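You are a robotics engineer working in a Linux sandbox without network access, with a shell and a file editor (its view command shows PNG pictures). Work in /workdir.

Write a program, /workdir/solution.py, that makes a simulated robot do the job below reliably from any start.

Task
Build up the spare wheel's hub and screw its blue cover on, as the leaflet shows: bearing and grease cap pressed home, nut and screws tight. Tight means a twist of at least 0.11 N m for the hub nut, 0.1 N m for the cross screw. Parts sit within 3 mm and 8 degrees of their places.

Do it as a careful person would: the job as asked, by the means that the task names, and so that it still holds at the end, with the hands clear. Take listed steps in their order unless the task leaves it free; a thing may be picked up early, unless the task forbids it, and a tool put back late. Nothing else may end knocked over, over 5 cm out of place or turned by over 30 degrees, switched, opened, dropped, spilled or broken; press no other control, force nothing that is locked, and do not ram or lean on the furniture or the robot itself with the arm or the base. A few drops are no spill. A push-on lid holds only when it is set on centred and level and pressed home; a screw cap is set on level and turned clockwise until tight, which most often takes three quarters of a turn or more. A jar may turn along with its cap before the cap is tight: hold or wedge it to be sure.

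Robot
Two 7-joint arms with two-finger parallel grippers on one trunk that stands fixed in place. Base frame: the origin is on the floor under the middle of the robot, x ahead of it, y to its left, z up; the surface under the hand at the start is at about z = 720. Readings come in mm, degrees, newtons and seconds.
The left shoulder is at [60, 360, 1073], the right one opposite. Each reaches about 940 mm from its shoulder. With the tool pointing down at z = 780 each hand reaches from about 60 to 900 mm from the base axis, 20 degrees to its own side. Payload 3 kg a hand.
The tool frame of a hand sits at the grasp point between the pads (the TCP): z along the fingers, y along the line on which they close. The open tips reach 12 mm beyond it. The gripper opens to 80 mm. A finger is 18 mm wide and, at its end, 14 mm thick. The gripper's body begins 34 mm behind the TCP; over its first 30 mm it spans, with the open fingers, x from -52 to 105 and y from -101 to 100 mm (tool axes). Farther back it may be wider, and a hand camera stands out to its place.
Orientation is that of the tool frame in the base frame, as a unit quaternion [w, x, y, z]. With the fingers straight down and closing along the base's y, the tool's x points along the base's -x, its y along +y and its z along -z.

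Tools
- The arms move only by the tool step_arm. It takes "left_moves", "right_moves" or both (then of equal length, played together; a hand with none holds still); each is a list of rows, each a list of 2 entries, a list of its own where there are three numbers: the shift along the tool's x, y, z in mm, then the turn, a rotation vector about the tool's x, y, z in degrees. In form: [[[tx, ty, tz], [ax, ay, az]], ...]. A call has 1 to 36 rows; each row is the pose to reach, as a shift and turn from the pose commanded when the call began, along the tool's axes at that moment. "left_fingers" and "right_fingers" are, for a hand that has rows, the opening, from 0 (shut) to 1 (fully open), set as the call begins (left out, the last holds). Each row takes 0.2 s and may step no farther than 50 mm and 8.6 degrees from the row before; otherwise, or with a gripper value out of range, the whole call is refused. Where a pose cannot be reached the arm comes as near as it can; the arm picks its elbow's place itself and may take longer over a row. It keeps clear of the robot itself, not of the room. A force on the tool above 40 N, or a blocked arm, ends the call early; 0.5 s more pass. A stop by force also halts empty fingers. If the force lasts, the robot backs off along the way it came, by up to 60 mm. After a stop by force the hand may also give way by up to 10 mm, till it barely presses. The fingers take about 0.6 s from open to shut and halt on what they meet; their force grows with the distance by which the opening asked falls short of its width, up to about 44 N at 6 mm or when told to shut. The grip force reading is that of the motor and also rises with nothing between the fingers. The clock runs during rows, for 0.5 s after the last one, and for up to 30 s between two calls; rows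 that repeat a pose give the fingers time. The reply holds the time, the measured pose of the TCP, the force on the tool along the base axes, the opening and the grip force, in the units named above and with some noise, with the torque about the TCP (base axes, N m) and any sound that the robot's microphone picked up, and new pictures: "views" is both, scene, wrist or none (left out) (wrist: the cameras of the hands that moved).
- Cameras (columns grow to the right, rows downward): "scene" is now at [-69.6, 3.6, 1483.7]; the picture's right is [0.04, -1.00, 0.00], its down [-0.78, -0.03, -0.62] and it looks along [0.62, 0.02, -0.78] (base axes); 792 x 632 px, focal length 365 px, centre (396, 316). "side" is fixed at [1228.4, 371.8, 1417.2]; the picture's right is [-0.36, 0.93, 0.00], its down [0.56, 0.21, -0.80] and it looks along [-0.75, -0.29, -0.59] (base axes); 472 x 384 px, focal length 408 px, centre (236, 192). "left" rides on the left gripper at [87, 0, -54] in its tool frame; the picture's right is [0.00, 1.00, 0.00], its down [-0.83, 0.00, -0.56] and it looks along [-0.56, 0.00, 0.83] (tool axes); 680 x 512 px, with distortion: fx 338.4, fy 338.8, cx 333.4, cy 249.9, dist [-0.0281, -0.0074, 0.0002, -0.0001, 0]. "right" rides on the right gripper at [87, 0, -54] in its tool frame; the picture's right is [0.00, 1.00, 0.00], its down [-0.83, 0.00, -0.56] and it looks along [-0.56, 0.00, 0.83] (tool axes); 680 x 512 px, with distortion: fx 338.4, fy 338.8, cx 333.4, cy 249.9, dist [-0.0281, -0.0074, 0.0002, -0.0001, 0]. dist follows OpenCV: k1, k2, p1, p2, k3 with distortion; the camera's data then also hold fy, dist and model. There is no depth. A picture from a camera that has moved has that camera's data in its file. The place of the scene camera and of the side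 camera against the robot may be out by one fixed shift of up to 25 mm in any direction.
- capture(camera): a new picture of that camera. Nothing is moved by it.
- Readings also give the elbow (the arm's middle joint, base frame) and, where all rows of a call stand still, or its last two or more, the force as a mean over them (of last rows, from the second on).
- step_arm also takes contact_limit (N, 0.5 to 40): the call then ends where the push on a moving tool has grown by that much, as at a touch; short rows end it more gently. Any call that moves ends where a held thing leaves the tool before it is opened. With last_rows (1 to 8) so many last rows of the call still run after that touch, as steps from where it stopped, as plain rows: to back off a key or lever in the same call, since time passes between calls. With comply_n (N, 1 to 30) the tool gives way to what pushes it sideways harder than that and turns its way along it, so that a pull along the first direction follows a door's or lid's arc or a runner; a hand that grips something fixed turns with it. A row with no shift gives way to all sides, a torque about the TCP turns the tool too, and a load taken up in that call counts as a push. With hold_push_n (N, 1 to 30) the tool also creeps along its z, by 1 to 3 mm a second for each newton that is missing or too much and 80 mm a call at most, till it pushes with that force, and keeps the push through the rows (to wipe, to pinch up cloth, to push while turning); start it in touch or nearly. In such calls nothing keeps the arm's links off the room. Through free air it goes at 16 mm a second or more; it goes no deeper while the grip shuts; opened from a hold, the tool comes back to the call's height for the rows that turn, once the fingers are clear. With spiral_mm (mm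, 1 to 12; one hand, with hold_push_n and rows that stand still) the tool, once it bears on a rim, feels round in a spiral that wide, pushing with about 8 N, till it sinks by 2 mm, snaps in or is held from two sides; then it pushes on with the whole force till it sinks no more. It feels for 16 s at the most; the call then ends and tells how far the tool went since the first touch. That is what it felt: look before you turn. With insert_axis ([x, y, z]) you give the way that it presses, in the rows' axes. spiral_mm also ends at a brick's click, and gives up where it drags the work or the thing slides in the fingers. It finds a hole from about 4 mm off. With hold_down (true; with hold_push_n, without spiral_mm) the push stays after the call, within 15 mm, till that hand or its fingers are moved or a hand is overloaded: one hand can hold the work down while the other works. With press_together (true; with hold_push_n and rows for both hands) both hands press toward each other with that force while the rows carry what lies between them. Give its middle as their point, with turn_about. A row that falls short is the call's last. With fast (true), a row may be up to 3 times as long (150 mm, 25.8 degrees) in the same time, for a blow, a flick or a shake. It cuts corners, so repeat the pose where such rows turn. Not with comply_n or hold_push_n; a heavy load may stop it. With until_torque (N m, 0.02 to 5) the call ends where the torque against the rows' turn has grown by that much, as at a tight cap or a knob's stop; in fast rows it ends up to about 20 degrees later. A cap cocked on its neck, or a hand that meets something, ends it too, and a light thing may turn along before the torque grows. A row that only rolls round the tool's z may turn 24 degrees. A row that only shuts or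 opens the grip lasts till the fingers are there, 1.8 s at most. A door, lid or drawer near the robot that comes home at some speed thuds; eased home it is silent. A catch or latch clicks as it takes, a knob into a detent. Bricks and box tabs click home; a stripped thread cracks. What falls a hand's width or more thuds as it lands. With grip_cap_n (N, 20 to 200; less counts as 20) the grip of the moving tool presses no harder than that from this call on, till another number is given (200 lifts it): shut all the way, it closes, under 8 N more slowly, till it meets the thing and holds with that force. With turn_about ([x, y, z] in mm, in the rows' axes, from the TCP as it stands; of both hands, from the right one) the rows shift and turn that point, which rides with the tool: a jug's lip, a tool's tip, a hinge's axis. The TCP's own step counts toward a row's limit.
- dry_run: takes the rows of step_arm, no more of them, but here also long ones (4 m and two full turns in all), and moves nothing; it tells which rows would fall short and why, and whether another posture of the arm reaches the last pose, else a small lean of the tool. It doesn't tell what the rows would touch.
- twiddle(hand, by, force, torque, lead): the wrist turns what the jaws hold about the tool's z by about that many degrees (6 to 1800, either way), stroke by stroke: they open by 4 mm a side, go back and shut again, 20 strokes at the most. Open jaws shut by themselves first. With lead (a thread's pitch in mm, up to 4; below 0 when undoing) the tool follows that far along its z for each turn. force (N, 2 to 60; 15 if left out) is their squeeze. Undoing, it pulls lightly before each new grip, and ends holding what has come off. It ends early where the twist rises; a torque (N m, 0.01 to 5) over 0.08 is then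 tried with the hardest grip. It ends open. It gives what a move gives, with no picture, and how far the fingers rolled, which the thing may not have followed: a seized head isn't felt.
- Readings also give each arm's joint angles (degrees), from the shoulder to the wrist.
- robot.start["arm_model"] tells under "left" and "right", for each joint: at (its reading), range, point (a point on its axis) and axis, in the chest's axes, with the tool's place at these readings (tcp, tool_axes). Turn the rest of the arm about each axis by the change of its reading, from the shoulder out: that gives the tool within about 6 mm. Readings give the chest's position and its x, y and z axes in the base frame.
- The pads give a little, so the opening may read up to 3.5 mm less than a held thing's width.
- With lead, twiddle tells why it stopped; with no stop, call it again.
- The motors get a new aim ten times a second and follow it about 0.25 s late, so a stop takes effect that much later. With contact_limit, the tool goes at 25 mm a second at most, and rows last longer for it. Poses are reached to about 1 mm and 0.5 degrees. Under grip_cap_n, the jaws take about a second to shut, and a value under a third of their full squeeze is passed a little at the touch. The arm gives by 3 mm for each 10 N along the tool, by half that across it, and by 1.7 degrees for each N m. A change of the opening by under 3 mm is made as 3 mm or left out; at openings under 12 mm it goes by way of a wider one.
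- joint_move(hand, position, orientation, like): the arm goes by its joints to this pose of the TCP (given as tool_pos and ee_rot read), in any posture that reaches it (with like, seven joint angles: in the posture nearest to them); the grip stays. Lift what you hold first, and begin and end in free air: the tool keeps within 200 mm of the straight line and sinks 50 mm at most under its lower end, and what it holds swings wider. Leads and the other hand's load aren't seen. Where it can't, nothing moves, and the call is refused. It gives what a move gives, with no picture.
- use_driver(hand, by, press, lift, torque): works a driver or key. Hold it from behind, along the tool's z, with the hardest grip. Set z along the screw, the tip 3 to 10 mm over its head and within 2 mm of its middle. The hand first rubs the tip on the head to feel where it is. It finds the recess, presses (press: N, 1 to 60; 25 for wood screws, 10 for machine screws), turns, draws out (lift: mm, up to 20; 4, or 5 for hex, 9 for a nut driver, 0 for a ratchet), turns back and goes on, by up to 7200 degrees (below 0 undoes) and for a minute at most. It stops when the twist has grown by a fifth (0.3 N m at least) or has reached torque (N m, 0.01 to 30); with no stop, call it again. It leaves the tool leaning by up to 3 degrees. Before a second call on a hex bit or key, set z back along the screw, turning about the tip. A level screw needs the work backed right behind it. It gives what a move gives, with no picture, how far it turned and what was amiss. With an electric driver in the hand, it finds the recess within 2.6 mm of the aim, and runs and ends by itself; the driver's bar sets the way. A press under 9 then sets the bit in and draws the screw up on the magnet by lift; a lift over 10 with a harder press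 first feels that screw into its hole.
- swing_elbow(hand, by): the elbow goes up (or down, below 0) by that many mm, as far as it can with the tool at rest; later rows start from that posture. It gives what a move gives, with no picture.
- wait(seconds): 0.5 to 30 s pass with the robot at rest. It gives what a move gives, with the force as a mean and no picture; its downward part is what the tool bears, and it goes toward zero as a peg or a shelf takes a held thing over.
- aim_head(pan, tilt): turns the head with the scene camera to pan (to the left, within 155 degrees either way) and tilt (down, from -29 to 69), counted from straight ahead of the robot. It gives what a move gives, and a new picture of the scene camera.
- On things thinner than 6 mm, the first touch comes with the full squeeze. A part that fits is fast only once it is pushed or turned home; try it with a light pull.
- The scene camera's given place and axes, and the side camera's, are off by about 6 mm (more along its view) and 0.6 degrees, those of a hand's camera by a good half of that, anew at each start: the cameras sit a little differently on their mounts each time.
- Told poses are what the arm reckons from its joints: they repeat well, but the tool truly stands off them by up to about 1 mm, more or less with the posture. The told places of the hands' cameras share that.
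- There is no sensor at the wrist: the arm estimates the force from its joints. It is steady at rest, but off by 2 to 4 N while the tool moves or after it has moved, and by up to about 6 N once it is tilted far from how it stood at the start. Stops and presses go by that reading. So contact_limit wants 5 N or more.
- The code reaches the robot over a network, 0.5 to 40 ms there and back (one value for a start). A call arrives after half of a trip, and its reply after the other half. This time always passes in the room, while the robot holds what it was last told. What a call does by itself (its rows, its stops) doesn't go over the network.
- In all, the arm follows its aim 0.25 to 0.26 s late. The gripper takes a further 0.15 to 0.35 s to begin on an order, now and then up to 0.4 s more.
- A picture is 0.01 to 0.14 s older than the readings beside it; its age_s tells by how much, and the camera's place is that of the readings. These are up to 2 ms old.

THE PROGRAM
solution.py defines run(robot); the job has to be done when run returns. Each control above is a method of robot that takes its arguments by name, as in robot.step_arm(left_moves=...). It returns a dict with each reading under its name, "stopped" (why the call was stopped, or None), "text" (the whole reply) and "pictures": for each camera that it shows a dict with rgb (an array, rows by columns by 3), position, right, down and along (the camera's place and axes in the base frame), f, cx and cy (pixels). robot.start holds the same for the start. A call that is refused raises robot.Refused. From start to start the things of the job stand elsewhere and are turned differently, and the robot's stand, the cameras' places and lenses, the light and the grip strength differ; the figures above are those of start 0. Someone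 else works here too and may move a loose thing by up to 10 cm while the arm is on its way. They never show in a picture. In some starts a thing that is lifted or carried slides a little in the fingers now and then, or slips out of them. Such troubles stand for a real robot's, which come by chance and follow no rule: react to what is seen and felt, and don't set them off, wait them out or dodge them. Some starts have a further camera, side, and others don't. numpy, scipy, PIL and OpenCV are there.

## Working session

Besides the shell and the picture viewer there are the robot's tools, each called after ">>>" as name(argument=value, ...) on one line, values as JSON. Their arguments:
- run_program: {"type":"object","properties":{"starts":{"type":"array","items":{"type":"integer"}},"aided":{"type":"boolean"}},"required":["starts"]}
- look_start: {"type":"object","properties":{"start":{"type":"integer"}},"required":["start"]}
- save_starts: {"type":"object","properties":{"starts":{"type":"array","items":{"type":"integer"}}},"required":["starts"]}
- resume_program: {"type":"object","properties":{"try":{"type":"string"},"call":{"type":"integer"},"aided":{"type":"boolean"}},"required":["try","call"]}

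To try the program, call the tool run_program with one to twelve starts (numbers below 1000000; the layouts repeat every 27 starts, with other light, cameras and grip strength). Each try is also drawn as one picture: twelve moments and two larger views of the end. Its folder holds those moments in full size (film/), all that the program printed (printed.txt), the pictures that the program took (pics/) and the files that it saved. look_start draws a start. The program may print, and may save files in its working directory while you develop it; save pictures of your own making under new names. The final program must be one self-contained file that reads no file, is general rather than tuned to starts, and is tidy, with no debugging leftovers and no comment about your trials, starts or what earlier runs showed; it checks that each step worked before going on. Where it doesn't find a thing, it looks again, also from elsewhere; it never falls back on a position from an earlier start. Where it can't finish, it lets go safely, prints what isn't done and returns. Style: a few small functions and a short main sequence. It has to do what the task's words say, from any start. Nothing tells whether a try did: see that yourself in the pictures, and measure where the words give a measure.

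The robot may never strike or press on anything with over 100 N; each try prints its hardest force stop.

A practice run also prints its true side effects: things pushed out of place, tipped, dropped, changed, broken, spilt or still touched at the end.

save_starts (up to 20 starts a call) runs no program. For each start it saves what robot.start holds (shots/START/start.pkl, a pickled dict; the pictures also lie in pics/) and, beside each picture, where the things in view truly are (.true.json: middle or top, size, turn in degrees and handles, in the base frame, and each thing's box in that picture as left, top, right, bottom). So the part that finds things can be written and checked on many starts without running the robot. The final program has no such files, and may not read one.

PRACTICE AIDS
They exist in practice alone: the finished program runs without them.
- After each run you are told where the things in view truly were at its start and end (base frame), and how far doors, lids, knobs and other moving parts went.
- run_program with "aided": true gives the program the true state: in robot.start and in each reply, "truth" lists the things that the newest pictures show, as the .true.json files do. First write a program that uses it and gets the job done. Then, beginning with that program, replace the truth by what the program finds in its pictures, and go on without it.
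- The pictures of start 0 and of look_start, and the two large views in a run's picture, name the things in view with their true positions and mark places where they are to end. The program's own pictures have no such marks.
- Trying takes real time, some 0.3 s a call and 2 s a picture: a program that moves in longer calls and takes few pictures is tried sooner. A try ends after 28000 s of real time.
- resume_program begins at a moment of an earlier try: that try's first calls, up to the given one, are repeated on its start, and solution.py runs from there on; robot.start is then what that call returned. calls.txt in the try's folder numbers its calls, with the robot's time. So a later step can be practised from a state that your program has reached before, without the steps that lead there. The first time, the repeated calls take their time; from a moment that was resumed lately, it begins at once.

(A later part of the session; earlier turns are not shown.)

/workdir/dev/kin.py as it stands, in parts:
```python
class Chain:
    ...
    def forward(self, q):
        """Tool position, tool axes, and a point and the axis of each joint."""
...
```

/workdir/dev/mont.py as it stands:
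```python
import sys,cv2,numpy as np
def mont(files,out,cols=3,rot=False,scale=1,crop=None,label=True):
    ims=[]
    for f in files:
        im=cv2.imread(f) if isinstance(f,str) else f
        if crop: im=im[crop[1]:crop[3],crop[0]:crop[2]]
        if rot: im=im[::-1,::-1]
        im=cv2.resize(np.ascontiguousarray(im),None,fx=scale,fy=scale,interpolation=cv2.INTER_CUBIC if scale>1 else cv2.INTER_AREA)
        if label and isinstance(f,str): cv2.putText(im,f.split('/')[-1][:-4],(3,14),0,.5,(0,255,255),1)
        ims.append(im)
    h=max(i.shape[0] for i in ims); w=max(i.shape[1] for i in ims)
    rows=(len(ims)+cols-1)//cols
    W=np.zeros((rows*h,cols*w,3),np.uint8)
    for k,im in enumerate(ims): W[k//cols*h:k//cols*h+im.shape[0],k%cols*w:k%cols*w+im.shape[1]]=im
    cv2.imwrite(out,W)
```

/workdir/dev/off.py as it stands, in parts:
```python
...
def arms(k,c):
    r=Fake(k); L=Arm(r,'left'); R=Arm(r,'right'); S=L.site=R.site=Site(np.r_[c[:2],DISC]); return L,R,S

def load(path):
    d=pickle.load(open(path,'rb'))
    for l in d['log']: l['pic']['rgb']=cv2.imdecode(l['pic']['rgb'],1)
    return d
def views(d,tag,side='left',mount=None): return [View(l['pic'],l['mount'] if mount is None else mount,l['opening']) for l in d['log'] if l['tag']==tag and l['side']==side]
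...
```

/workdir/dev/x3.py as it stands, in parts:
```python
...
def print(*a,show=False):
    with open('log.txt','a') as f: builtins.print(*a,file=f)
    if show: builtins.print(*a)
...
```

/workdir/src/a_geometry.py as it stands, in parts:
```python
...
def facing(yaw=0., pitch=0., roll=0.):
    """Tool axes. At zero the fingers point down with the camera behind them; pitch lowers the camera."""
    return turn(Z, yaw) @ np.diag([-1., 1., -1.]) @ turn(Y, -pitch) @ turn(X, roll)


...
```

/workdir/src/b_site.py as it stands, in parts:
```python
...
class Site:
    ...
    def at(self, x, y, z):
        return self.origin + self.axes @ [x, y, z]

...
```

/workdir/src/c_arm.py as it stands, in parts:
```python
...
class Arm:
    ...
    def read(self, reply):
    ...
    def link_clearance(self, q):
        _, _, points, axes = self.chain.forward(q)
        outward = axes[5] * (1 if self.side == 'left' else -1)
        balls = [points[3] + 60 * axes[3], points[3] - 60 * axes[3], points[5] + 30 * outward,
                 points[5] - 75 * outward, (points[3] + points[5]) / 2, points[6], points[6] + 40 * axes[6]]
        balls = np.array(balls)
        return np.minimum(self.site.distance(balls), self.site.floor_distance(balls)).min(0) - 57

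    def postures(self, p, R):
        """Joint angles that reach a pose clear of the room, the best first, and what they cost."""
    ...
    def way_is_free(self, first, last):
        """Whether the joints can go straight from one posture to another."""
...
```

```bash
cd /workdir; cat dev/off.py; cat dev/sub.py
```

```text
import pickle,time,glob,sys
for f in sorted(glob.glob('/workdir/src/[a-y]*.py')): exec(compile(open(f).read(),f,'exec'))
np.set_printoptions(suppress=True,precision=1,linewidth=200)
class Fake:
    def __init__(s,k): s.start=pickle.load(open(f'/workdir/shots/{k}/start.pkl','rb'))
def arms(k,c):
    r=Fake(k); L=Arm(r,'left'); R=Arm(r,'right'); S=L.site=R.site=Site(np.r_[c[:2],DISC]); return L,R,S

def load(path):
    d=pickle.load(open(path,'rb'))
    for l in d['log']: l['pic']['rgb']=cv2.imdecode(l['pic']['rgb'],1)
    return d
def views(d,tag,side='left',mount=None): return [View(l['pic'],l['mount'] if mount is None else mount,l['opening']) for l in d['log'] if l['tag']==tag and l['side']==side]
def truths(d):
    out=[]
    for l in d['log']:
        for t in l['truth'] or []:
            if not any(o['name']==t['name'] and norm(np.subtract(o['centre'],t['centre']))<6 for o in out): out.append(t)
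    return out
def draw(v,P,s=2,col=(0,255,0),im=None):
    if im is None: im=cv2.resize(v.picture['rgb'][:,:,::-1],None,fx=s,fy=s,interpolation=cv2.INTER_CUBIC)
    for p in (P if np.iscomplexobj(P) else v.project(P)).ravel(): cv2.circle(im,(int(round((p.real+.5)*s-.5)),int(round((p.imag+.5)*s-.5))),0 if s<4 else 1,col,-1)
    return im
sys.path.insert(0,'/workdir/dev')
from mont import mont
def sub(f,*pairs):
    f=f if '/' in f else '/workdir/src/'+f
    s=open(f).read()
    for a,b in zip(pairs[::2],pairs[1::2]):
        assert a in s,(f,a)
        s=s.replace(a,b)
    open(f,'w').write(s)
def cut(f,a,b,new):
    "replace from a up to (not including) b; b None = to the end"
    f=f if '/' in f else '/workdir/src/'+f
    s=open(f).read(); i=s.index(a); j=len(s) if b is None else s.index(b,i+1)
    open(f,'w').write(s[:i]+new+s[j:])
```

```bash
cd /workdir; cat > dev/t6.py <<'E'
exec(open('/workdir/dev/off.py').read())
d=load('/workdir/runs/038_start10/data.pkl')
for l in d['log'][-6:]: print(l['tag'],l['p'],l['q'])
L,R,S=arms(7,d['left'][0])
print(L.chain.low,L.chain.high)
l=d['log'][-1]; L.p,L.R,L.q,L.opening=l['p'],l['R'],l['q'],32
print(L.link_clearance(L.q[None]))
p=S.at(116,380,810)
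for yaw in (-90,0,90):
  q=L.postures(p,facing(yaw))[0][:1]
  if len(q):
    Q=np.linspace(L.q,q[0],24); P=L.chain.forward(Q)[0]; print(yaw,q,L.way_is_free(L.q,q[0]),P[:,2].min(),L.link_clearance(Q).min())
E
python dev/t6.py; ls shots; tail -30 runs/038_start10/calls.txt | cut -c1-200; sed -n 1,30p runs/038_start10/printed.txt | cut -c1-300
```

```text
again [660.7 574.5 795.1] [-19.4  38.6  -0.3 106.2   0.6  35.4  69.8]
placed [436.6 164.  846.2] [ 21.7   6.2   5.6 151.9  -1.2  21.7  88.5]
again [561.7 444.9 800.7] [ -11.1   23.     1.4  134.7   -1.5   22.6 -128.5]
placed [436.  163.9 852.3] [ 22.7   5.1   4.7 151.8  -2.   23.2 -90.6]
again [547.3 490.  795.4] [ -15.2   23.3    0.2  135.4    0.2   21.6 -155.1]
placed [437.5 164.9 869.1] [120.   80.9 -89.2 144.6  85.7  82.1 118.7]
[-164.  -99. -164.    6. -164.  -33. -209.] [164.  99. 164. 174. 164. 179. 119.]
[124.9]
-90 [[ -21.4   23.4    0.8  131.6   -0.7   25.  -110. ]] False 686.2056086391974 -56.31691994504074
0 [[-21.4  23.4   0.8 131.6  -0.8  25.  -20. ]] False 686.1197691921907 -56.326522853494836
90 [[-21.4  23.4   0.8 131.6  -0.8  25.   70. ]] False 686.1128173649624 -56.30746713442077
0
1
10
11
12
13
14
15
16
17
18
19
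2
20
21
22
23
24
25
26
27
28
29
3
4
5
6
7
8
9
243 400.7 s step_arm
244 402.1 s step_arm
245 403.0 s step_arm
246 403.7 s step_arm
247 405.2 s step_arm
248 406.5 s step_arm
249 408.0 s step_arm
250 408.9 s step_arm
251 409.7 s step_arm
252 411.2 s step_arm
253 412.5 s step_arm
254 414.0 s step_arm
255 415.0 s step_arm
256 415.7 s step_arm
257 417.4 s step_arm
258 418.7 s step_arm
259 420.2 s step_arm
260 421.1 s step_arm
261 421.9 s step_arm
262 423.4 s step_arm
263 424.7 s step_arm
264 426.2 s step_arm
265 427.2 s step_arm
266 428.2 s step_arm
267 428.2 s capture
268 430.1 s step_arm
269 431.7 s step_arm
270 433.3 s step_arm
271 434.9 s step_arm
272 436.6 s step_arm
GIVEUP too many retries
```

```bash
cd /workdir; grep -l -i "driver" dev/*.py; for f in dev/e7.py dev/e8.py; do echo "== $f"; cat $f | cut -c1-260; done; ls runs/02[2-9]* runs/03[0-4]* | head -80
```

```text
dev/e11.py
dev/t5.py
dev/v10.py
dev/x3.py
== dev/e7.py
def run(robot):
    L=Arm(robot,'left'); R=Arm(robot,'right')
    R.go([420,-360,1080],down(),step=48)
    def e(tag): print(tag,L.last['time_s'],(L.pos()-L.p).round(1),Rot.from_matrix(L.rot()@L.R.T).as_rotvec(degrees=True).round(2),'F',L.g('force'),'M',L.g('moment'))
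    L.go([437,215,900],down(),step=48); e('arr')
    for k in range(2): L.grip(20,1); e('hold')
    for d in ([0,0,-30],[.5,0,0],[.5,0,0],[-.5,0,0],[-.5,0,0],[0,.5,0],[0,-1,0],[0,0,.5],[0,0,-1],[0,0,30],[20,0,0],[-20,0,0],[0,20,0],[0,-20,0]):
        L.go(L.p+d); e(str(d))
    r=robot.dry_run(left_moves=[[[-100,300,0],[0,0,-80]]]); print({k:v for k,v in r.items() if k not in('pictures','truth')})
    r=robot.dry_run(left_moves=[[[-600,300,100],[0,0,-80]]]); print({k:v for k,v in r.items() if k not in('pictures','truth')})
    def j(tag): print(tag,L.last['time_s'],L.pos(),L.g('joint angles'),L.g('elbow'),L.g('moment'))
    j('0')
    for a in (30,60,30,0,-60,-120,-180,-120,-60,0):
        n=int(np.ceil(abs(Rot.from_matrix(L.R.T@down(a)).magnitude())/np.radians(23.9)))
        L.go(L.p,down(a),turn=23.9); j(a)
    for p,Q in (([600,600,850],down(90,15)),([450,640,800],down(90,30)),([380,600,800],down(60,30)),([700,500,800],down(0,-40)),([437,215,900],down(0,35)),([437,215,900],down(0,-45)),([437,215,900],down(0,0))):
        L.go(p,Q,step=48,turn=8.4); j('p')
    L.last=robot.swing_elbow(hand='left',by=100); j('swing'); print(extra(L.last))
== dev/e8.py
def from_quat(q): return qmat(q)
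def run(robot):
    L=Arm(robot,'left'); R=Arm(robot,'right'); K=Chain(robot.start,'left'); KR=Chain(robot.start,'right')
    import time
    def jm(A,K,p,Q):
        p=np.array(p,float); b=np.arctan2(p[1]-K.points[0][1],p[0]-60); yaw=np.arctan2(-Q[0,1],Q[1,1])
        seed=np.array([-b,.2,0,2.2,0,.8,(yaw-b+.8+np.pi)%(2*np.pi)-np.pi-.8]); t=time.process_time(); q=K.inverse(p,Q,seed,seed); t=time.process_time()-t
        if q is None: print('no ik',p); return
        t0=A.last['time_s']; q0=A.g('joint angles')
        try: A.last=robot.joint_move(hand=A.side,position=p.tolist(),orientation=matq(Q),like=np.degrees(q).tolist())
        except robot.Refused as e: print('refused',e); return
        A.sync(); print('dt %.1f dq %.0f cpu %.3f'%(A.last['time_s']-t0,np.abs(A.g('joint angles')-q0).max(),t),(A.pos()-p).round(1),np.degrees(q).round(0),(A.g('joint angles')-np.degrees(q)).round(0),(K.forward(np.radians(A.g('joint angles')))[0]-A.pos()).rou
    jm(L,K,[480,360,900],down()); 
    jm(R,KR,[560,-200,1100],down(90,75)); v=R.shot(); pickle.dump((v,L.g('joint angles'),robot.start['arm_model']),open('a.pkl','wb'))
    robot.capture(camera='scene')
    jm(R,KR,[420,-360,1080],down())
    for p,Q in (([600,600,850],down(90,15)),([450,640,830],down(90,30)),([450,560,830],down(60,30)),([700,500,830],down(0,-20)),([437,215,900],down(0,35)),([437,215,900],down(0,-45)),([437,215,900],down(0,0)),([437,215,900],down(-180,0)),([447,215,900],down(-1
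        jm(L,K,p,Q)
runs/022_start7:
calls.txt
film.png
printed.txt
solution.py

runs/023_start7:
calls.txt
film.png
printed.txt
solution.py

runs/024_start7:
calls.txt
film.png
printed.txt
solution.py

runs/025_start7:
calls.txt
film.png
printed.txt
solution.py

runs/026_start7:
calls.txt
film.png
printed.txt
solution.py

runs/027_start7:
calls.txt
film.png
printed.txt
solution.py

runs/028_start7:
calls.txt
film.png
printed.txt
solution.py

runs/029_start7:
calls.txt
film.png
printed.txt
solution.py

runs/030_start7:
calls.txt
film.png
printed.txt
solution.py

runs/031_start7:
calls.txt
film.png
printed.txt
solution.py

runs/032_start7:
calls.txt
film.png
printed.txt
solution.py

runs/033_start7:
calls.txt
film.png
printed.txt
solution.py

runs/034_start7:
calls.txt
film.png
printed.txt
solution.py
```

```bash
cd /workdir; for k in 022 023 024 025 026 027 028 029 030 031 032; do echo "=== $k"; awk '/^def run/{p=1} p' runs/${k}_start7/solution.py | cut -c1-230 | head -24; echo "--"; cut -c1-260 runs/${k}_start7/printed.txt | head -12; done | head -230
```

```text
=== 022
def run(robot):
    L,R,S=setup(robot); chatty(robot); x,y=POSTS[0]
    c=S.at(x,y,855)-[.3,0,0]; Q=facing(0); L.move(L.p+20*Z); L.move(c+20*Z,Q); L.move(c,Q); L.settle(c,Q); L.move(L.p-20*Z,step=2,contact_limit=6); st(L,'in'); tell(L,['cross screw'])
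    L.hold(3,opening=20); L.move(L.p+3*Z); L.spin(-80); z=840
    for k in range(6):
        L.move(np.r_[c[:2],z]); L.spin(240,lead_in=5,opening=0); L.spin(-240,lead_in=4,opening=20); z-=.5
    tell(L,['cross screw','blue cover'])
    L.move(L.p+70*Z); Q=facing(-90,0,15); p=S.at(-100,296,752)
    must(L.travel(p+70*Z,Q)); L.hold(2,opening=56); L.move(p+20*Z,Q); L.move(p,Q,step=5); L.hold(3,opening=0); L.move(p+150*Z,Q)
    H=np.array([560,90,1020.]); QL=turn(X,-45.)@Q; must(L.travel(H,QL))
    tip=QL@X; side=turn(X,-45.)@-Z; QR=np.c_[side,np.cross(tip,side),tip]; pr=H+side*3-tip*50
    must(R.travel(pr-tip*70,QR)); R.hold(2,opening=56)
    R.move(pr,QR,step=10); R.hold(3,opening=0); st(R,'grip')
    L.hold(3,opening=60); L.move(H-QL[:,2]*70); must(L.travel(S.at(30,330,1000),facing()))
    must(R.travel(S.at(x,y,1040),facing(45))); print(R.q); T=tell(R,['cross screwdriver','cross screw']); print([t for t in T if 'driver' in t['name']],R.p)
    Q=facing(-90,0); must(L.travel(S.at(x,y,850)-Q@(CAMERA+SIGHT*260),Q)); tell(L,[])
--
in t 505.2 [510.3 141.3 838.4] F [0.1 1.5 1.3] M [-0.29  0.16  0.06] op 9.8 | stopped in row 10 (left hand): the force on the tool changed by as much as was asked; the commanded pose now lies on the row's line, as far along as the tool got
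   truth [('cross screw', [510.0, 141.0, 822.0], 0, 0.0)]
   truth [('blue cover', [434.0, 214.0, 837.0], 0, -90.0), ('cross screw', [510.0, 141.0, 818.0], 0, -7.0)]
grip t 593.8 [ 559.    53.2 1053.4] F [-2.5 -2.1  0.1] M [-0.04  0.12 -0.07] op 32.8 | 
[49.6 23.5 -2.  90.8  1.  65.7  2.4]
   truth [('cross screw', [394.0, 620.0, 736.0], 80, 76.0), ('cross screw', [395.0, 589.0, 736.0], 80, -27.0), ('cross screw', [432.0, 536.0, 743.0], 0, -90.0), ('cross screw', [510.0, 141.0, 818.0], 0, -8.0), ('cross screwdriver', [511.0, 138.0, 959.0], 90, -
[{'name': 'cross screwdriver', 'centre': [511.0, 138.0, 959.0], 'size': [204.0, 34.0, 31.0], 'yaw': -50.0, 'tilt': 90, 'foot_top_z': [856.0, 1061.0], 'handles': [[510.0, 139.0, 1015.0]]}] [ 510.6  140.2 1039.5]
REFUSED it found no way there; nothing moved [ 511.  200. 1011.] [ 15.  -7.   4. 137.   1.  51. -71.]
REFUSED it found no way there; nothing moved [ 511.  200. 1011.] [ 49.  -9. -29. 137.  -5.  51. -66.]
REFUSED it found no way there; nothing moved [ 511.  200. 1011.] [-30. -11.  48. 137.  11.  51. -78.]
REFUSED it found no way there; nothing moved [ 511.  200. 1011.] [ 79. -14. -58. 136. -15.  52. -59.]
Traceback (most recent call last):
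=== 023
def run(robot):
    L,R,S=setup(robot); chatty(robot); x,y=POSTS[0]
    print(R.p,L.p)
    p=S.at(x,y,829+6+183.5)-[1.5,-3,0]; Q=facing(45); R.move(p,Q); R.settle(p,Q); tell(R,['cross screwdriver'])
    for t in (.1,.2,.3,.45,.7,1.0):
        R.read(robot.use_driver(hand='right',by=720,press=10,torque=t)); st(R,'drv %.2f'%t); T=[(t['centre'],t['yaw']) for t in things(robot.capture(camera='right')) if t['name']=='cross screw' and t['centre'][2]>800]; print('   '
        if 'crack' in R.reply['text']: break
--
[ 510.6  140.3 1039.8] [ 467.7  544.7 1000.7]
   truth [('cross screwdriver', [510.0, 142.0, 938.0], 90, -55.0)]
Traceback (most recent call last):
  File "solution.py", line 468, in run
    R.read(robot.use_driver(hand='right',by=720,press=10,torque=t)); st(R,'drv %.2f'%t); T=[(t['centre'],t['yaw']) for t in things(robot.capture(camera='right')) if t['name']=='cross screw' and t['centre'][2]>800]; print('   ',T)
           ~~~~~~~~~~~~~~~~^^^^^^^^^^^^^^^^^^^^^^^^^^^^^^^^^^^^^^^
=== 024
def run(robot):
    L,R,S=setup(robot); chatty(robot); x,y=POSTS[0]
    print(R.p,L.p)
    p=S.at(x,y,829+6+183.5)-[1.5,-3,0]; Q=facing(45); R.move(p,Q); R.settle(p,Q); tell(R,['cross screwdriver'])
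    for t in (.1,.2,.3,.45,.7,1.0):
        R.read(robot.use_driver(hand='right',by=720,press=10,lift=4,torque=t)); st(R,'drv %.2f'%t); T=[(t['centre'],t['yaw']) for t in things(robot.capture(camera='right')) if t['name']=='cross screw' and t['centre'][2]>800]; prin
        if 'crack' in R.reply['text']: break
--
[ 510.6  140.3 1039.8] [ 467.7  544.7 1000.7]
   truth [('cross screwdriver', [510.0, 142.0, 938.0], 90, -55.0)]
drv 0.10 t 668.5 [ 504.2  133.5 1006.1] F [-0.7  0.1  3.2] M [ 0.08 -0.04 -0.14] op 32.5 | turned: 0.0 ; stopped: the bit has found no recess
    [([510.0, 141.0, 818.0], -8.0)]
drv 0.20 t 701.0 [ 505.2  125.7 1005.3] F [-0.6 -0.6  3.2] M [0.15 0.08 0.12] op 32.4 | turned: 146.0 ; stopped: the bit has left its recess
    [([510.0, 141.0, 818.0], -8.0)]
drv 0.30 t 743.3 [ 516.6  126.1 1005.4] F [-0.5  1.7  2.5] M [-0.07  0.11 -0.06] op 32.4 | turned: 147.0 ; stopped: the bit has left its recess
    [([510.0, 141.0, 818.0], -8.0)]
drv 0.45 t 815.2 [ 517.2  116.8 1008.8] F [ 0.6  0.2 -1.1] M [0.1  0.23 0.08] op 32.2 | turned: 111.0
    [([510.0, 141.0, 818.0], -8.0)]
drv 0.70 t 824.0 [ 515.5  121.5 1005. ] F [-0.8  0.   2.3] M [ 0.08 -0.06 -0.05] op 32.1 | turned: 58.0 ; stopped: the bit has left its recess
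    [([510.0, 141.0, 818.0], -8.0)]
=== 025
def run(robot):
    L,R,S=setup(robot); chatty(robot); x,y=POSTS[0]
    tip=np.array([10.6,-6.2,182.5]); a=unit(tip-[2,0,0]); fix=Rot.align_vectors([Z],[a])[0].as_matrix()
    head=np.array([510.5,141.3,829.]); yaw=120
    def pose(yaw,dz): Q=facing(yaw)@fix; return head+dz*Z-Q@tip,Q
    R.move(*pose(45,15)); R.move(*pose(yaw,15)); R.move(*pose(yaw,3)); R.settle(*pose(yaw,3),.3); tell(R,[])
    R.move(*pose(yaw,-6),step=1,contact_limit=6); st(R,'touch'); print((R.p+R.R@tip-head))
    def scr(): return [(t['centre'][2],t['yaw']) for t in things(robot.capture(camera='right')) if t['name']=='cross screw' and t['centre'][2]>800]
    for rep in range(3):
        yaw=120; R.move(*pose(yaw,-6),step=2)
        for k in range(16):
            yaw-=15; R.move(*pose(yaw,-6-.5*rep),step=2); print('%.2f/%.0f'%(R.moment[2],R.force[2]),extra(R.reply),end=' ')
            if k%4==3 or R.moment[2]>.3: print(scr(),(R.p+R.R@tip-head).round(1))
            if 'crack' in R.reply['text'] or R.stopped: return
        R.move(*pose(yaw,6)); R.move(*pose(0,6)); R.move(*pose(120,6)); R.settle(*pose(120,3))
--
   truth []
touch t 612.5 [ 509.8  143.7 1009.6] F [-0.3  0.  -0.2] M [ 0.03 -0.05  0.14] op 32.6 | stopped in row 10 (right hand): the force on the tool changed by as much as was asked; the commanded pose now lies on the row's line, as far along as the tool got
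[ 0.86  0.29 -2.29]
-0.03/12  0.01/17  0.15/23  0.14/27  [(817.0, -59.0)] [ 0.5 -0.3 -2.6]
0.18/35  0.18/2 stopped in row 2 (right hand): the force on the tool passed its limit at 41 N (the readings are from after the stop); the commanded pose is now the measured one 
=== 026
def run(robot):
    L,R,S=setup(robot); chatty(robot); x,y=POSTS[0]
    tip=np.array([10.6,-6.2,182.5]); a=unit(tip-[2,0,0]); fix=Rot.align_vectors([Z],[a])[0].as_matrix()
    head=np.array([510.5,141.3,829.])
    def pose(yaw,dz): Q=facing(yaw)@fix; return head+dz*Z-Q@tip,Q
    def scr(): return [(t['centre'][2],t['yaw']) for t in things(robot.capture(camera='right')) if t['name']=='cross screw' and t['centre'][2]>800]
    def mz(n):
        M=[];F=[]
        for i in range(n): R.hold(1); M.append(R.moment[2]); F.append(R.force[2])
        return '%.3f+-%.3f F%.0f'%(np.mean(M),np.std(M),np.mean(F))
    def roll(deg,n): R.rows([[np.zeros(3),a*deg*(i+1)/n] for i in range(n)],turn_about=tip.tolist(),hold_push_n=12)
    R.move(*pose(45,15)); R.move(*pose(120,15)); R.move(*pose(120,3)); R.settle(*pose(120,3),.3)
    print('free',mz(8)); print(robot.wait(seconds=2)['text'])
    R.move(*pose(120,-6),step=1,contact_limit=6); st(R,'touch')
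    for k in range(8):
        roll(30,4); print(k,mz(4),scr() if k%2 else '',(R.p+R.R@tip-head).round(1),R.stopped)
    R.move(*pose(-120,6)); R.move(*pose(0,6)); R.move(*pose(150,6)); R.settle(*pose(150,3),.3); R.move(*pose(150,-6),step=1,contact_limit=6)
    for k in range(22):
        roll(30 if k<3 else 8,4 if k<3 else 1); print(k,mz(6),scr(),(R.p+R.R@tip-head).round(1),R.stopped,'crack' in R.reply['text'])
--
free 0.136+-0.005 F-0
time_s: 617.3
left_tool_pos: [467.7, 544.8, 1000.6]
left_ee_rot: [-0.001, 0.001, 1.0, 0.001]
left_force: [-0.4, 0.8, 0.3]
left_mean force: [-0.4, 0.77, 0.26]
left_moment: [-0.21, 0.05, -0.17]
left_opening: 60.1
left_grip_force: 0.1
left_joint angles: [-24.5, -11.7, 0.2, 143.0, -0.1, 48.7, -24.3]
left_elbow: [75.0, 367.0, 1399.1]
right_tool_pos: [509.5, 143.2, 1015.0]
=== 027
def run(robot):
    L,R,S=setup(robot); chatty(robot); x,y=POSTS[0]
    tip=np.array([10.6,-6.2,182.5]); a=unit(tip-[2,0,0]); fix=Rot.align_vectors([Z],[a])[0].as_matrix()
    head=np.array([510.5,141.3,829.])
    def pose(yaw,dz): Q=facing(yaw)@fix; return head+dz*Z-Q@tip,Q
    def scr(): return [(t['centre'][2],t['yaw']) for t in things(robot.capture(camera='right')) if t['name']=='cross screw' and t['centre'][2]>800]
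    def roll(deg,n): R.rows([[np.zeros(3),a*deg*(i+1)/n] for i in range(n)],turn_about=tip.tolist(),hold_push_n=20)
    def steps(n,d):
        for k in range(n):
            roll(d,1); print('%.2f'%R.moment[2],end=' ')
            if k%3==2: print('F%.0f'%R.force[2],scr(),R.stopped)
            if 'crack' in R.reply['text']: print('crack'); return
    steps(12,3); print(R.q)
    R.move(*pose(-128,6)); R.move(*pose(0,6)); R.move(*pose(142,6)); R.settle(*pose(142,3),.3); R.move(*pose(142,-7),step=1,contact_limit=6)
    steps(36,6)
--
-0.05 -0.01 0.06 F20 [(817.0, -8.0)] None
0.04 0.16 0.18 F21 [(817.0, -14.0)] None
0.16 0.15 0.18 F20 [(817.0, -16.0)] None
0.17 0.16 0.16 F20 [(817.0, -16.0)] None
[ 100.3   89.8 -107.3   87.1   88.   106.8  118.7]
0.09 0.07 0.05 F22 [(817.0, 84.0)] None
-0.18 -0.04 -0.05 F19 [(817.0, 67.0)] None
-0.04 -0.09 -0.08 F19 [(817.0, 49.0)] None
0.02 -0.06 0.09 F21 [(817.0, 31.0)] None
0.08 0.10 0.18 F20 [(817.0, 14.0)] None
0.15 0.15 0.01 F19 [(817.0, -4.0)] None
0.20 -0.08 0.01 F18 [(817.0, -21.0)] None
=== 028
def run(robot):
    L,R,S=setup(robot); chatty(robot); x,y=POSTS[0]
    tip=np.array([10.6,-6.2,182.5]); a=unit(tip-[2,0,0]); fix=Rot.align_vectors([Z],[a])[0].as_matrix()
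    head=np.array([510.5,141.3,829.])
    def pose(yaw,dz): Q=facing(yaw)@fix; return head+dz*Z-Q@tip,Q
    def scr(): return [(t['centre'][2],t['yaw']) for t in things(robot.capture(camera='right')) if t['name']=='cross screw' and t['centre'][2]>800]
    def roll(deg,n): R.rows([[np.zeros(3),a*deg*(i+1)/n] for i in range(n)],turn_about=tip.tolist(),hold_push_n=25)
    def steps(n,d):
        for k in range(n):
            roll(d,1); print('%.2f'%R.moment[2],end=' ')
            if k%5==4: print('F%.0f'%R.force[2],scr(),R.stopped)
            if 'crack' in R.reply['text']: print('crack',scr()); return True
    print(R.chain.low,R.chain.high,L.chain.low,L.chain.high)
    for rep in range(2):
        R.move(R.p+25*Z); print(R.q,scr()); R.move(*pose(20,15)); R.move(*pose(106,15)); R.settle(*pose(106,3),.3); R.move(*pose(106,-8),step=1,contact_limit=6)
        if steps(30,6): break
--
[-164.  -99. -164.    6. -164.  -33. -209.] [164.  99. 164. 174. 164. 179. 119.] [-164.  -99. -164.    6. -164.  -33. -209.] [164.  99. 164. 174. 164. 179. 119.]
[104.   70.4 -91.9  88.2  68.1  90.5  89. ] [(816.0, -111.0)]
0.06 -0.04 0.07 0.03 0.20 F26 [(816.0, -132.0)] None
0.01 0.13 0.06 0.08 -0.17 F23 [(816.0, -161.0)] None
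-0.07 -0.05 0.02 0.10 0.10 F24 [(816.0, 169.0)] None
0.19 0.14 0.10 0.19 0.17 F26 [(816.0, 139.0)] None
0.15 0.19 0.13 0.12 0.08 F26 [(816.0, 109.0)] None
0.10 0.12 0.14 0.07 0.14 F26 [(816.0, 79.0)] None
[104.5  63.7 -86.   89.1  60.8  84.7  91.1] [(816.0, 79.0)]
0.05 0.05 0.19 0.05 0.23 F25 [(816.0, 50.0)] None
0.12 0.13 0.11 0.10 0.14 F27 [(816.0, 20.0)] None
-0.01 -0.11 -0.02 0.06 0.07 F25 [(816.0, -2.0)] None
=== 029
def run(robot):
    L,R,S=setup(robot); chatty(robot); x,y=POSTS[0]
    tip=np.array([10.6,-6.2,182.5]); a=unit(tip-[2,0,0]); fix=Rot.align_vectors([Z],[a])[0].as_matrix()
    head=np.array([510.5,141.3,828.])
    def pose(yaw,dz): Q=facing(yaw)@fix; return head+dz*Z-Q@tip,Q
    def scr(): return [(t['centre'][2],t['yaw'],t['tilt']) for t in things(robot.capture(camera='right')) if t['name'] in('cross screw','blue cover') and t['centre'][2]>800]
    def roll(deg,n): R.rows([[np.zeros(3),a*deg*(i+1)/n] for i in range(n)],turn_about=tip.tolist(),hold_push_n=15)
    def steps(n,d):
        for k in range(n):
            roll(d,1); print('%.2f'%R.moment[2],end=' ')
            if k%8==7: print('F%.0f'%R.force[2],R.opening,scr(),R.stopped,(R.p+R.R@tip-head).round(1))
            if 'crack' in R.reply['text']: print('crack',scr()); return True
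            if R.moment[2]>1.2: return True
    for rep in range(5):
        R.move(R.p+25*Z); R.move(*pose(20,15)); R.move(*pose(106,15)); R.settle(*pose(106,3),.3); R.move(*pose(106,-8),step=1,contact_limit=6)
        if steps(24,7.5): break
--
0.07 0.00 0.20 0.28 0.01 -0.04 0.00 -0.17 F16 31.2 [(836.0, -90.0, 1), (815.0, -69.0, 0)] None [ 4.7 -3.4 -9.1]
0.07 0.09 0.04 -0.02 -0.05 0.08 0.01 -0.04 F16 31.2 [(836.0, -90.0, 1), (815.0, -69.0, 0)] None [ 1.4 -8.  -9.1]
-0.07 -0.03 0.06 0.06 0.01 -0.04 0.01 0.10 F15 31.3 [(836.0, -89.0, 1), (815.0, -75.0, 0)] None [-5.5 -3.1 -9.2]
-0.20 -0.33 -0.15 -0.09 -0.16 0.03 0.07 0.15 F14 31.3 [(836.0, -89.0, 0), (815.0, -129.0, 0)] None [ 0.6  1.2 -4.4]
0.27 0.11 0.13 0.05 0.22 0.10 0.43 0.27 F16 31.3 [(836.0, -89.0, 0), (815.0, -138.0, 0)] None [ 1.8 -1.4 -4.6]
0.05 0.10 0.14 0.20 0.19 0.04 0.19 0.11 F14 31.3 [(836.0, -89.0, 0), (815.0, -138.0, 0)] None [-0.3 -2.6 -4.7]
0.27 0.18 0.12 0.21 0.11 0.11 0.05 0.15 F13 31.3 [(836.0, -89.0, 0), (815.0, -138.0, 0)] None [ 1.7  1.9 -7.5]
0.29 1.69 
=== 030
def run(robot):
    L,R,S=setup(robot); chatty(robot); x,y=POSTS[0]
    print(R.p,R.opening,L.p,L.opening)
    a=unit(np.array([8.6,-3,182.5])); fix=Rot.align_vectors([a],[Z])[0].as_matrix()
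    p=R.p+R.R@[2,0,3]; Q=R.R@fix@turn(Z,-27.); R.move(p,Q); R.settle(p,Q,.3); R.hold(4,opening=0); st(R,'grip'); tell(R,['cross screwdriver'])
    L.hold(3,opening=60); st(R,'alone'); L.move(L.p-80*L.R[:,2]); must(L.travel(np.array([420,560,1050.]),facing(0)))
    head=np.array([510.5,141.3,829.]); must(R.travel(head+215*Z,facing(60))); C=[]
    for yaw in (60,15,-30,40,100):
        R.move(head+(215+yaw/100)*Z+yaw/130*X,facing(yaw)); t=tell(R,['cross screwdriver'])[0]; C.append([(t['centre']-R.p)@R.R,(t['handles'][0]-R.p)@R.R,[0,0,R.p[2]-t['foot_top_z'][0]]])
    print(np.mean(C,0),R.q)
--
[ 559.8   52.4 1053.6] 56.6 [ 559.9   90.7 1020.1] 30.0
grip t 596.8 [ 559.1   53.4 1050. ] F [-2.3 -0.2 -0.8] M [-0.09  0.17 -0.03] op 33.1 | 
   truth [('cross screwdriver', [559.0, 109.0, 996.0], 46, 89.0)]
alone t 596.8 [ 559.1   53.4 1050. ] F [-2.3 -0.2 -0.8] M [-0.09  0.17 -0.03] op 33.1 | 
   truth [('cross screwdriver', [514.0, 144.0, 967.0], 88, 20.0)]
   truth [('cross screwdriver', [515.0, 140.0, 965.0], 88, -26.0)]
```

```bash
cd /workdir; cat > dev/t7.py <<'E'
exec(open('/workdir/dev/off.py').read())
ims=[]
for run in ('038_start10','038_start7'):
    d=load('/workdir/runs/%s/data.pkl'%run)
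    V=views(d,'parts')
    ims+= [cv2.resize(V[i].picture['rgb'][:,:,::-1],None,fx=1.4,fy=1.4,interpolation=cv2.INTER_CUBIC) for i in (0,7)]
    print([t for l in d['log'] for t in l['truth'] if 'driver' in t['name']][:1])
cv2.imwrite('/workdir/v/a.png',np.vstack([np.hstack(ims[:2]),np.hstack(ims[2:])]))
E
python dev/t7.py; for k in 030 031 032; do echo "=== $k"; awk '/^def run/{p=1} p' runs/${k}_start7/solution.py | cut -c1-230 | head -24; echo "--"; cut -c1-260 runs/${k}_start7/printed.txt | head -22; done
```

```text
[{'name': 'cross screwdriver', 'centre': [337.0, 490.0, 747.0], 'size': [204.0, 34.0, 31.0], 'yaw': 90.0, 'tilt': 0, 'foot_top_z': [732.0, 763.0], 'handles': [[337.0, 433.0, 747.0]]}]
[{'name': 'cross screwdriver', 'centre': [337.0, 540.0, 747.0], 'size': [204.0, 34.0, 31.0], 'yaw': 90.0, 'tilt': 0, 'foot_top_z': [732.0, 763.0], 'handles': [[337.0, 484.0, 747.0]]}]
=== 030
def run(robot):
    L,R,S=setup(robot); chatty(robot); x,y=POSTS[0]
    print(R.p,R.opening,L.p,L.opening)
    a=unit(np.array([8.6,-3,182.5])); fix=Rot.align_vectors([a],[Z])[0].as_matrix()
    p=R.p+R.R@[2,0,3]; Q=R.R@fix@turn(Z,-27.); R.move(p,Q); R.settle(p,Q,.3); R.hold(4,opening=0); st(R,'grip'); tell(R,['cross screwdriver'])
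    L.hold(3,opening=60); st(R,'alone'); L.move(L.p-80*L.R[:,2]); must(L.travel(np.array([420,560,1050.]),facing(0)))
    head=np.array([510.5,141.3,829.]); must(R.travel(head+215*Z,facing(60))); C=[]
    for yaw in (60,15,-30,40,100):
        R.move(head+(215+yaw/100)*Z+yaw/130*X,facing(yaw)); t=tell(R,['cross screwdriver'])[0]; C.append([(t['centre']-R.p)@R.R,(t['handles'][0]-R.p)@R.R,[0,0,R.p[2]-t['foot_top_z'][0]]])
    print(np.mean(C,0),R.q)
--
[ 559.8   52.4 1053.6] 56.6 [ 559.9   90.7 1020.1] 30.0
grip t 596.8 [ 559.1   53.4 1050. ] F [-2.3 -0.2 -0.8] M [-0.09  0.17 -0.03] op 33.1 | 
   truth [('cross screwdriver', [559.0, 109.0, 996.0], 46, 89.0)]
alone t 596.8 [ 559.1   53.4 1050. ] F [-2.3 -0.2 -0.8] M [-0.09  0.17 -0.03] op 33.1 | 
   truth [('cross screwdriver', [514.0, 144.0, 967.0], 88, 20.0)]
   truth [('cross screwdriver', [515.0, 140.0, 965.0], 88, -26.0)]
   truth [('cross screwdriver', [512.0, 137.0, 966.0], 88, -81.0)]
   truth [('cross screwdriver', [515.0, 143.0, 967.0], 88, -9.0)]
   truth [('cross screwdriver', [512.0, 145.0, 967.0], 88, 56.0)]
[[ -3.63  -1.83  77.95]
 [ -1.87  -0.19  21.34]
 [  0.     0.   180.34]] [ 44.7  23.2   3.9  90.7  -1.6  65.9 -50.8]
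=== 031
def run(robot):
    L,R,S=setup(robot); chatty(robot); x,y=POSTS[0]
    al=lambda *v: Rot.align_vectors([unit(np.array(v))],[Z])[0].as_matrix()
    Q=R.R@al(8.6,-3,182.5)@turn(Z,-27.); p=R.p+R.R@[2,0,3]+Q@[-1.2,.4,0]; Q=Q@al(-5.6,-5.2,180)
    R.move(p,Q); R.settle(p,Q,.3); R.hold(4,opening=0); st(R,'grip')
    L.hold(3,opening=60); L.move(L.p-80*L.R[:,2]); must(L.travel(np.array([420,560,1050.]),facing(0)))
    head=np.array([510.5,141.3,829.]); must(R.travel(head+215*Z,facing(60))); C=[]
    def drv(): return [t for t in things(robot.capture(camera='right')) if 'driver' in t['name']][0]
    def scr(): return [(t['centre'],t['yaw'],t['tilt']) for t in things(robot.capture(camera='right')) if t['name'] in('cross screw','blue cover') and t['centre'][2]>800]
    for yaw in (60,15,-30,40,100,77):
        R.move(head+(215+yaw/100)*Z+yaw/130*X,facing(yaw)); t=drv(); C.append([(t['centre']-R.p)@R.R,(t['handles'][0]-R.p)@R.R,[0,0,R.p[2]-t['foot_top_z'][0]]])
    c,h,l=np.mean(C,0); tip=h+(c-h)*(l[2]-h[2])/(c-h)[2]; print(c,h,tip)
    for t in (.06,.1,.15,.2,.3,.45):
        Q=facing(50); R.move(R.p+15*Z); R.move(head+15*Z-Q@tip,Q); p=head+5*Z-Q@tip; R.move(p,Q); R.settle(p,Q,.3)
        R.read(robot.use_driver(hand='right',by=1080,press=10,lift=4,torque=t)); st(R,'drv %.2f'%t); print('   ',scr(),R.q[6],(R.p+R.R@tip-head).round(1))
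        if 'recess' in R.reply['text'] or 'crack' in R.reply['text']: break
--
grip t 596.8 [ 558.6   53.6 1050.5] F [-3.  -0.7 -1.1] M [-0.04  0.14 -0.07] op 33.1 | 
[-1.3  -0.43 77.9 ] [-0.43 -0.01 21.4 ] [ -2.89  -1.19 180.23]
drv 0.06 t 683.9 [ 499.   138.1 1003.4] F [1.2 0.2 0.9] M [0.01 0.24 0.  ] op 33.1 | turned: 0.0 ; stopped: the bit has found no recess
    [([435.0, 214.0, 837.0], -89.0, 0), ([510.0, 141.0, 818.0], -8.0, 0)] -112.4 [-20.4   2.5  -5.6]
=== 032
def run(robot):
    L,R,S=setup(robot); chatty(robot)
    tip=np.array([-2.9,-1.2,180.2]); a=unit(tip-[-.1,.15,0]); fix=Rot.align_vectors([Z],[a])[0].as_matrix()
    head=np.array([510.5,141.3,828.6])
    def pose(yaw,dz): Q=facing(yaw)@fix; return head+dz*Z-Q@tip,Q
    def scr(): return [(t['centre'][2],t['yaw'],t['tilt']) for t in things(robot.capture(camera='right')) if t['name'] in('cross screw','blue cover') and t['centre'][2]>800]
    def roll(deg,n): R.rows([[np.zeros(3),a*deg*(i+1)/n] for i in range(n)],turn_about=tip.tolist(),hold_push_n=12)
    for rep in range(8):
        R.move(R.p+12*Z); R.move(*pose(30,6)); R.move(*pose(140,6)); R.settle(*pose(140,3),.3); R.move(*pose(140,-8),step=1,contact_limit=6)
        for part in range(2):
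            M=[]
            for k in range(6):
                roll(15,2); M.append(R.moment[2])
                if 'heard' in R.reply['text']: print(extra(R.reply))
            print(np.array(M),'%.2f'%np.mean(M),R.opening,scr(),(R.p+R.R@tip-head).round(1))
--
[0.27 0.24 0.12 0.29 0.2  0.31] 0.24 33.1 [(836.0, -90.0, 1), (818.0, -8.0, 0)] [ 6.5 -1.  -7.7]
[0.11 0.26 0.16 0.13 0.04 0.04] 0.12 33.1 [(836.0, -90.0, 1), (818.0, -8.0, 0)] [-2.  -7.  -7.6]
[ 0.2   0.15  0.1   0.02 -0.06 -0.06] 0.06 33.0 [(837.0, -90.0, 0), (817.0, -95.0, 0)] [ 0.6  0.7 -0.6]
[0.17 0.08 0.1  0.19 0.06 0.14] 0.12 33.0 [(837.0, -90.0, 0), (817.0, 174.0, 0)] [ 1.1 -0.3 -0.9]
[ 0.19  0.29  0.03  0.02 -0.02  0.31] 0.14 33.0 [(837.0, -90.0, 1), (817.0, 173.0, 0)] [ 8.3 -0.2 -7.8]
[ 0.23  0.08 -0.02  0.09  0.15  0.16] 0.12 33.0 [(837.0, -90.0, 1), (817.0, 173.0, 0)] [-0.2 -3.6 -7.8]
[ 0.11  0.    0.2   0.15 -0.04  0.05] 0.08 33.0 [(836.0, -89.0, 1), (817.0, 173.0, 0)] [-3.1  4.2 -7.3]
[ 0.2   0.17  0.09 -0.08  0.08  0.16] 0.10 32.9 [(836.0, -89.0, 1), (817.0, 173.0, 0)] [ 3.   4.7 -7.4]
[ 0.07  0.08  0.    0.02 -0.22  0.06] 0.00 32.9 [(837.0, -89.0, 0), (817.0, 87.0, 0)] [ 1.   2.2 -1. ]
[ 0.07  0.03  0.1   0.03  0.16 -0.05] 0.06 32.9 [(837.0, -89.0, 0), (817.0, -3.0, 0)] [ 2.4 -0.6 -1.3]
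[ 0.02  0.11 -0.08  0.06  0.26  0.17] 0.09 32.9 [(836.0, -90.0, 1), (817.0, -3.0, 0)] [ 4.4 -0.5 -7.5]
[ 0.07 -0.06  0.07  0.05  0.13  0.03] 0.05 32.9 [(836.0, -90.0, 1), (817.0, -3.0, 0)] [-1.8 -7.  -7.8]
[ 0.05  0.13  0.19  0.15  0.2  -0.01] 0.12 32.9 [(837.0, -90.0, 1), (817.0, -3.0, 0)] [ 7.8 -1.1 -7.8]
[-0.04  0.14 -0.05  0.01  0.07 -0.06] 0.01 32.9 [(837.0, -90.0, 1), (817.0, -3.0, 0)] [-0.8 -4.2 -7.7]
[0.22 0.14 0.12 0.1  0.36 0.05] 0.17 32.8 [(836.0, -90.0, 1), (817.0, -3.0, 0)] [-1.1  1.7 -7.2]
[0.17 0.22 0.09 0.02 0.03 0.2 ] 0.12 32.8 [(837.0, -90.0, 1), (817.0, -3.0, 0)] [ 3.8  6.7 -7.2]
```

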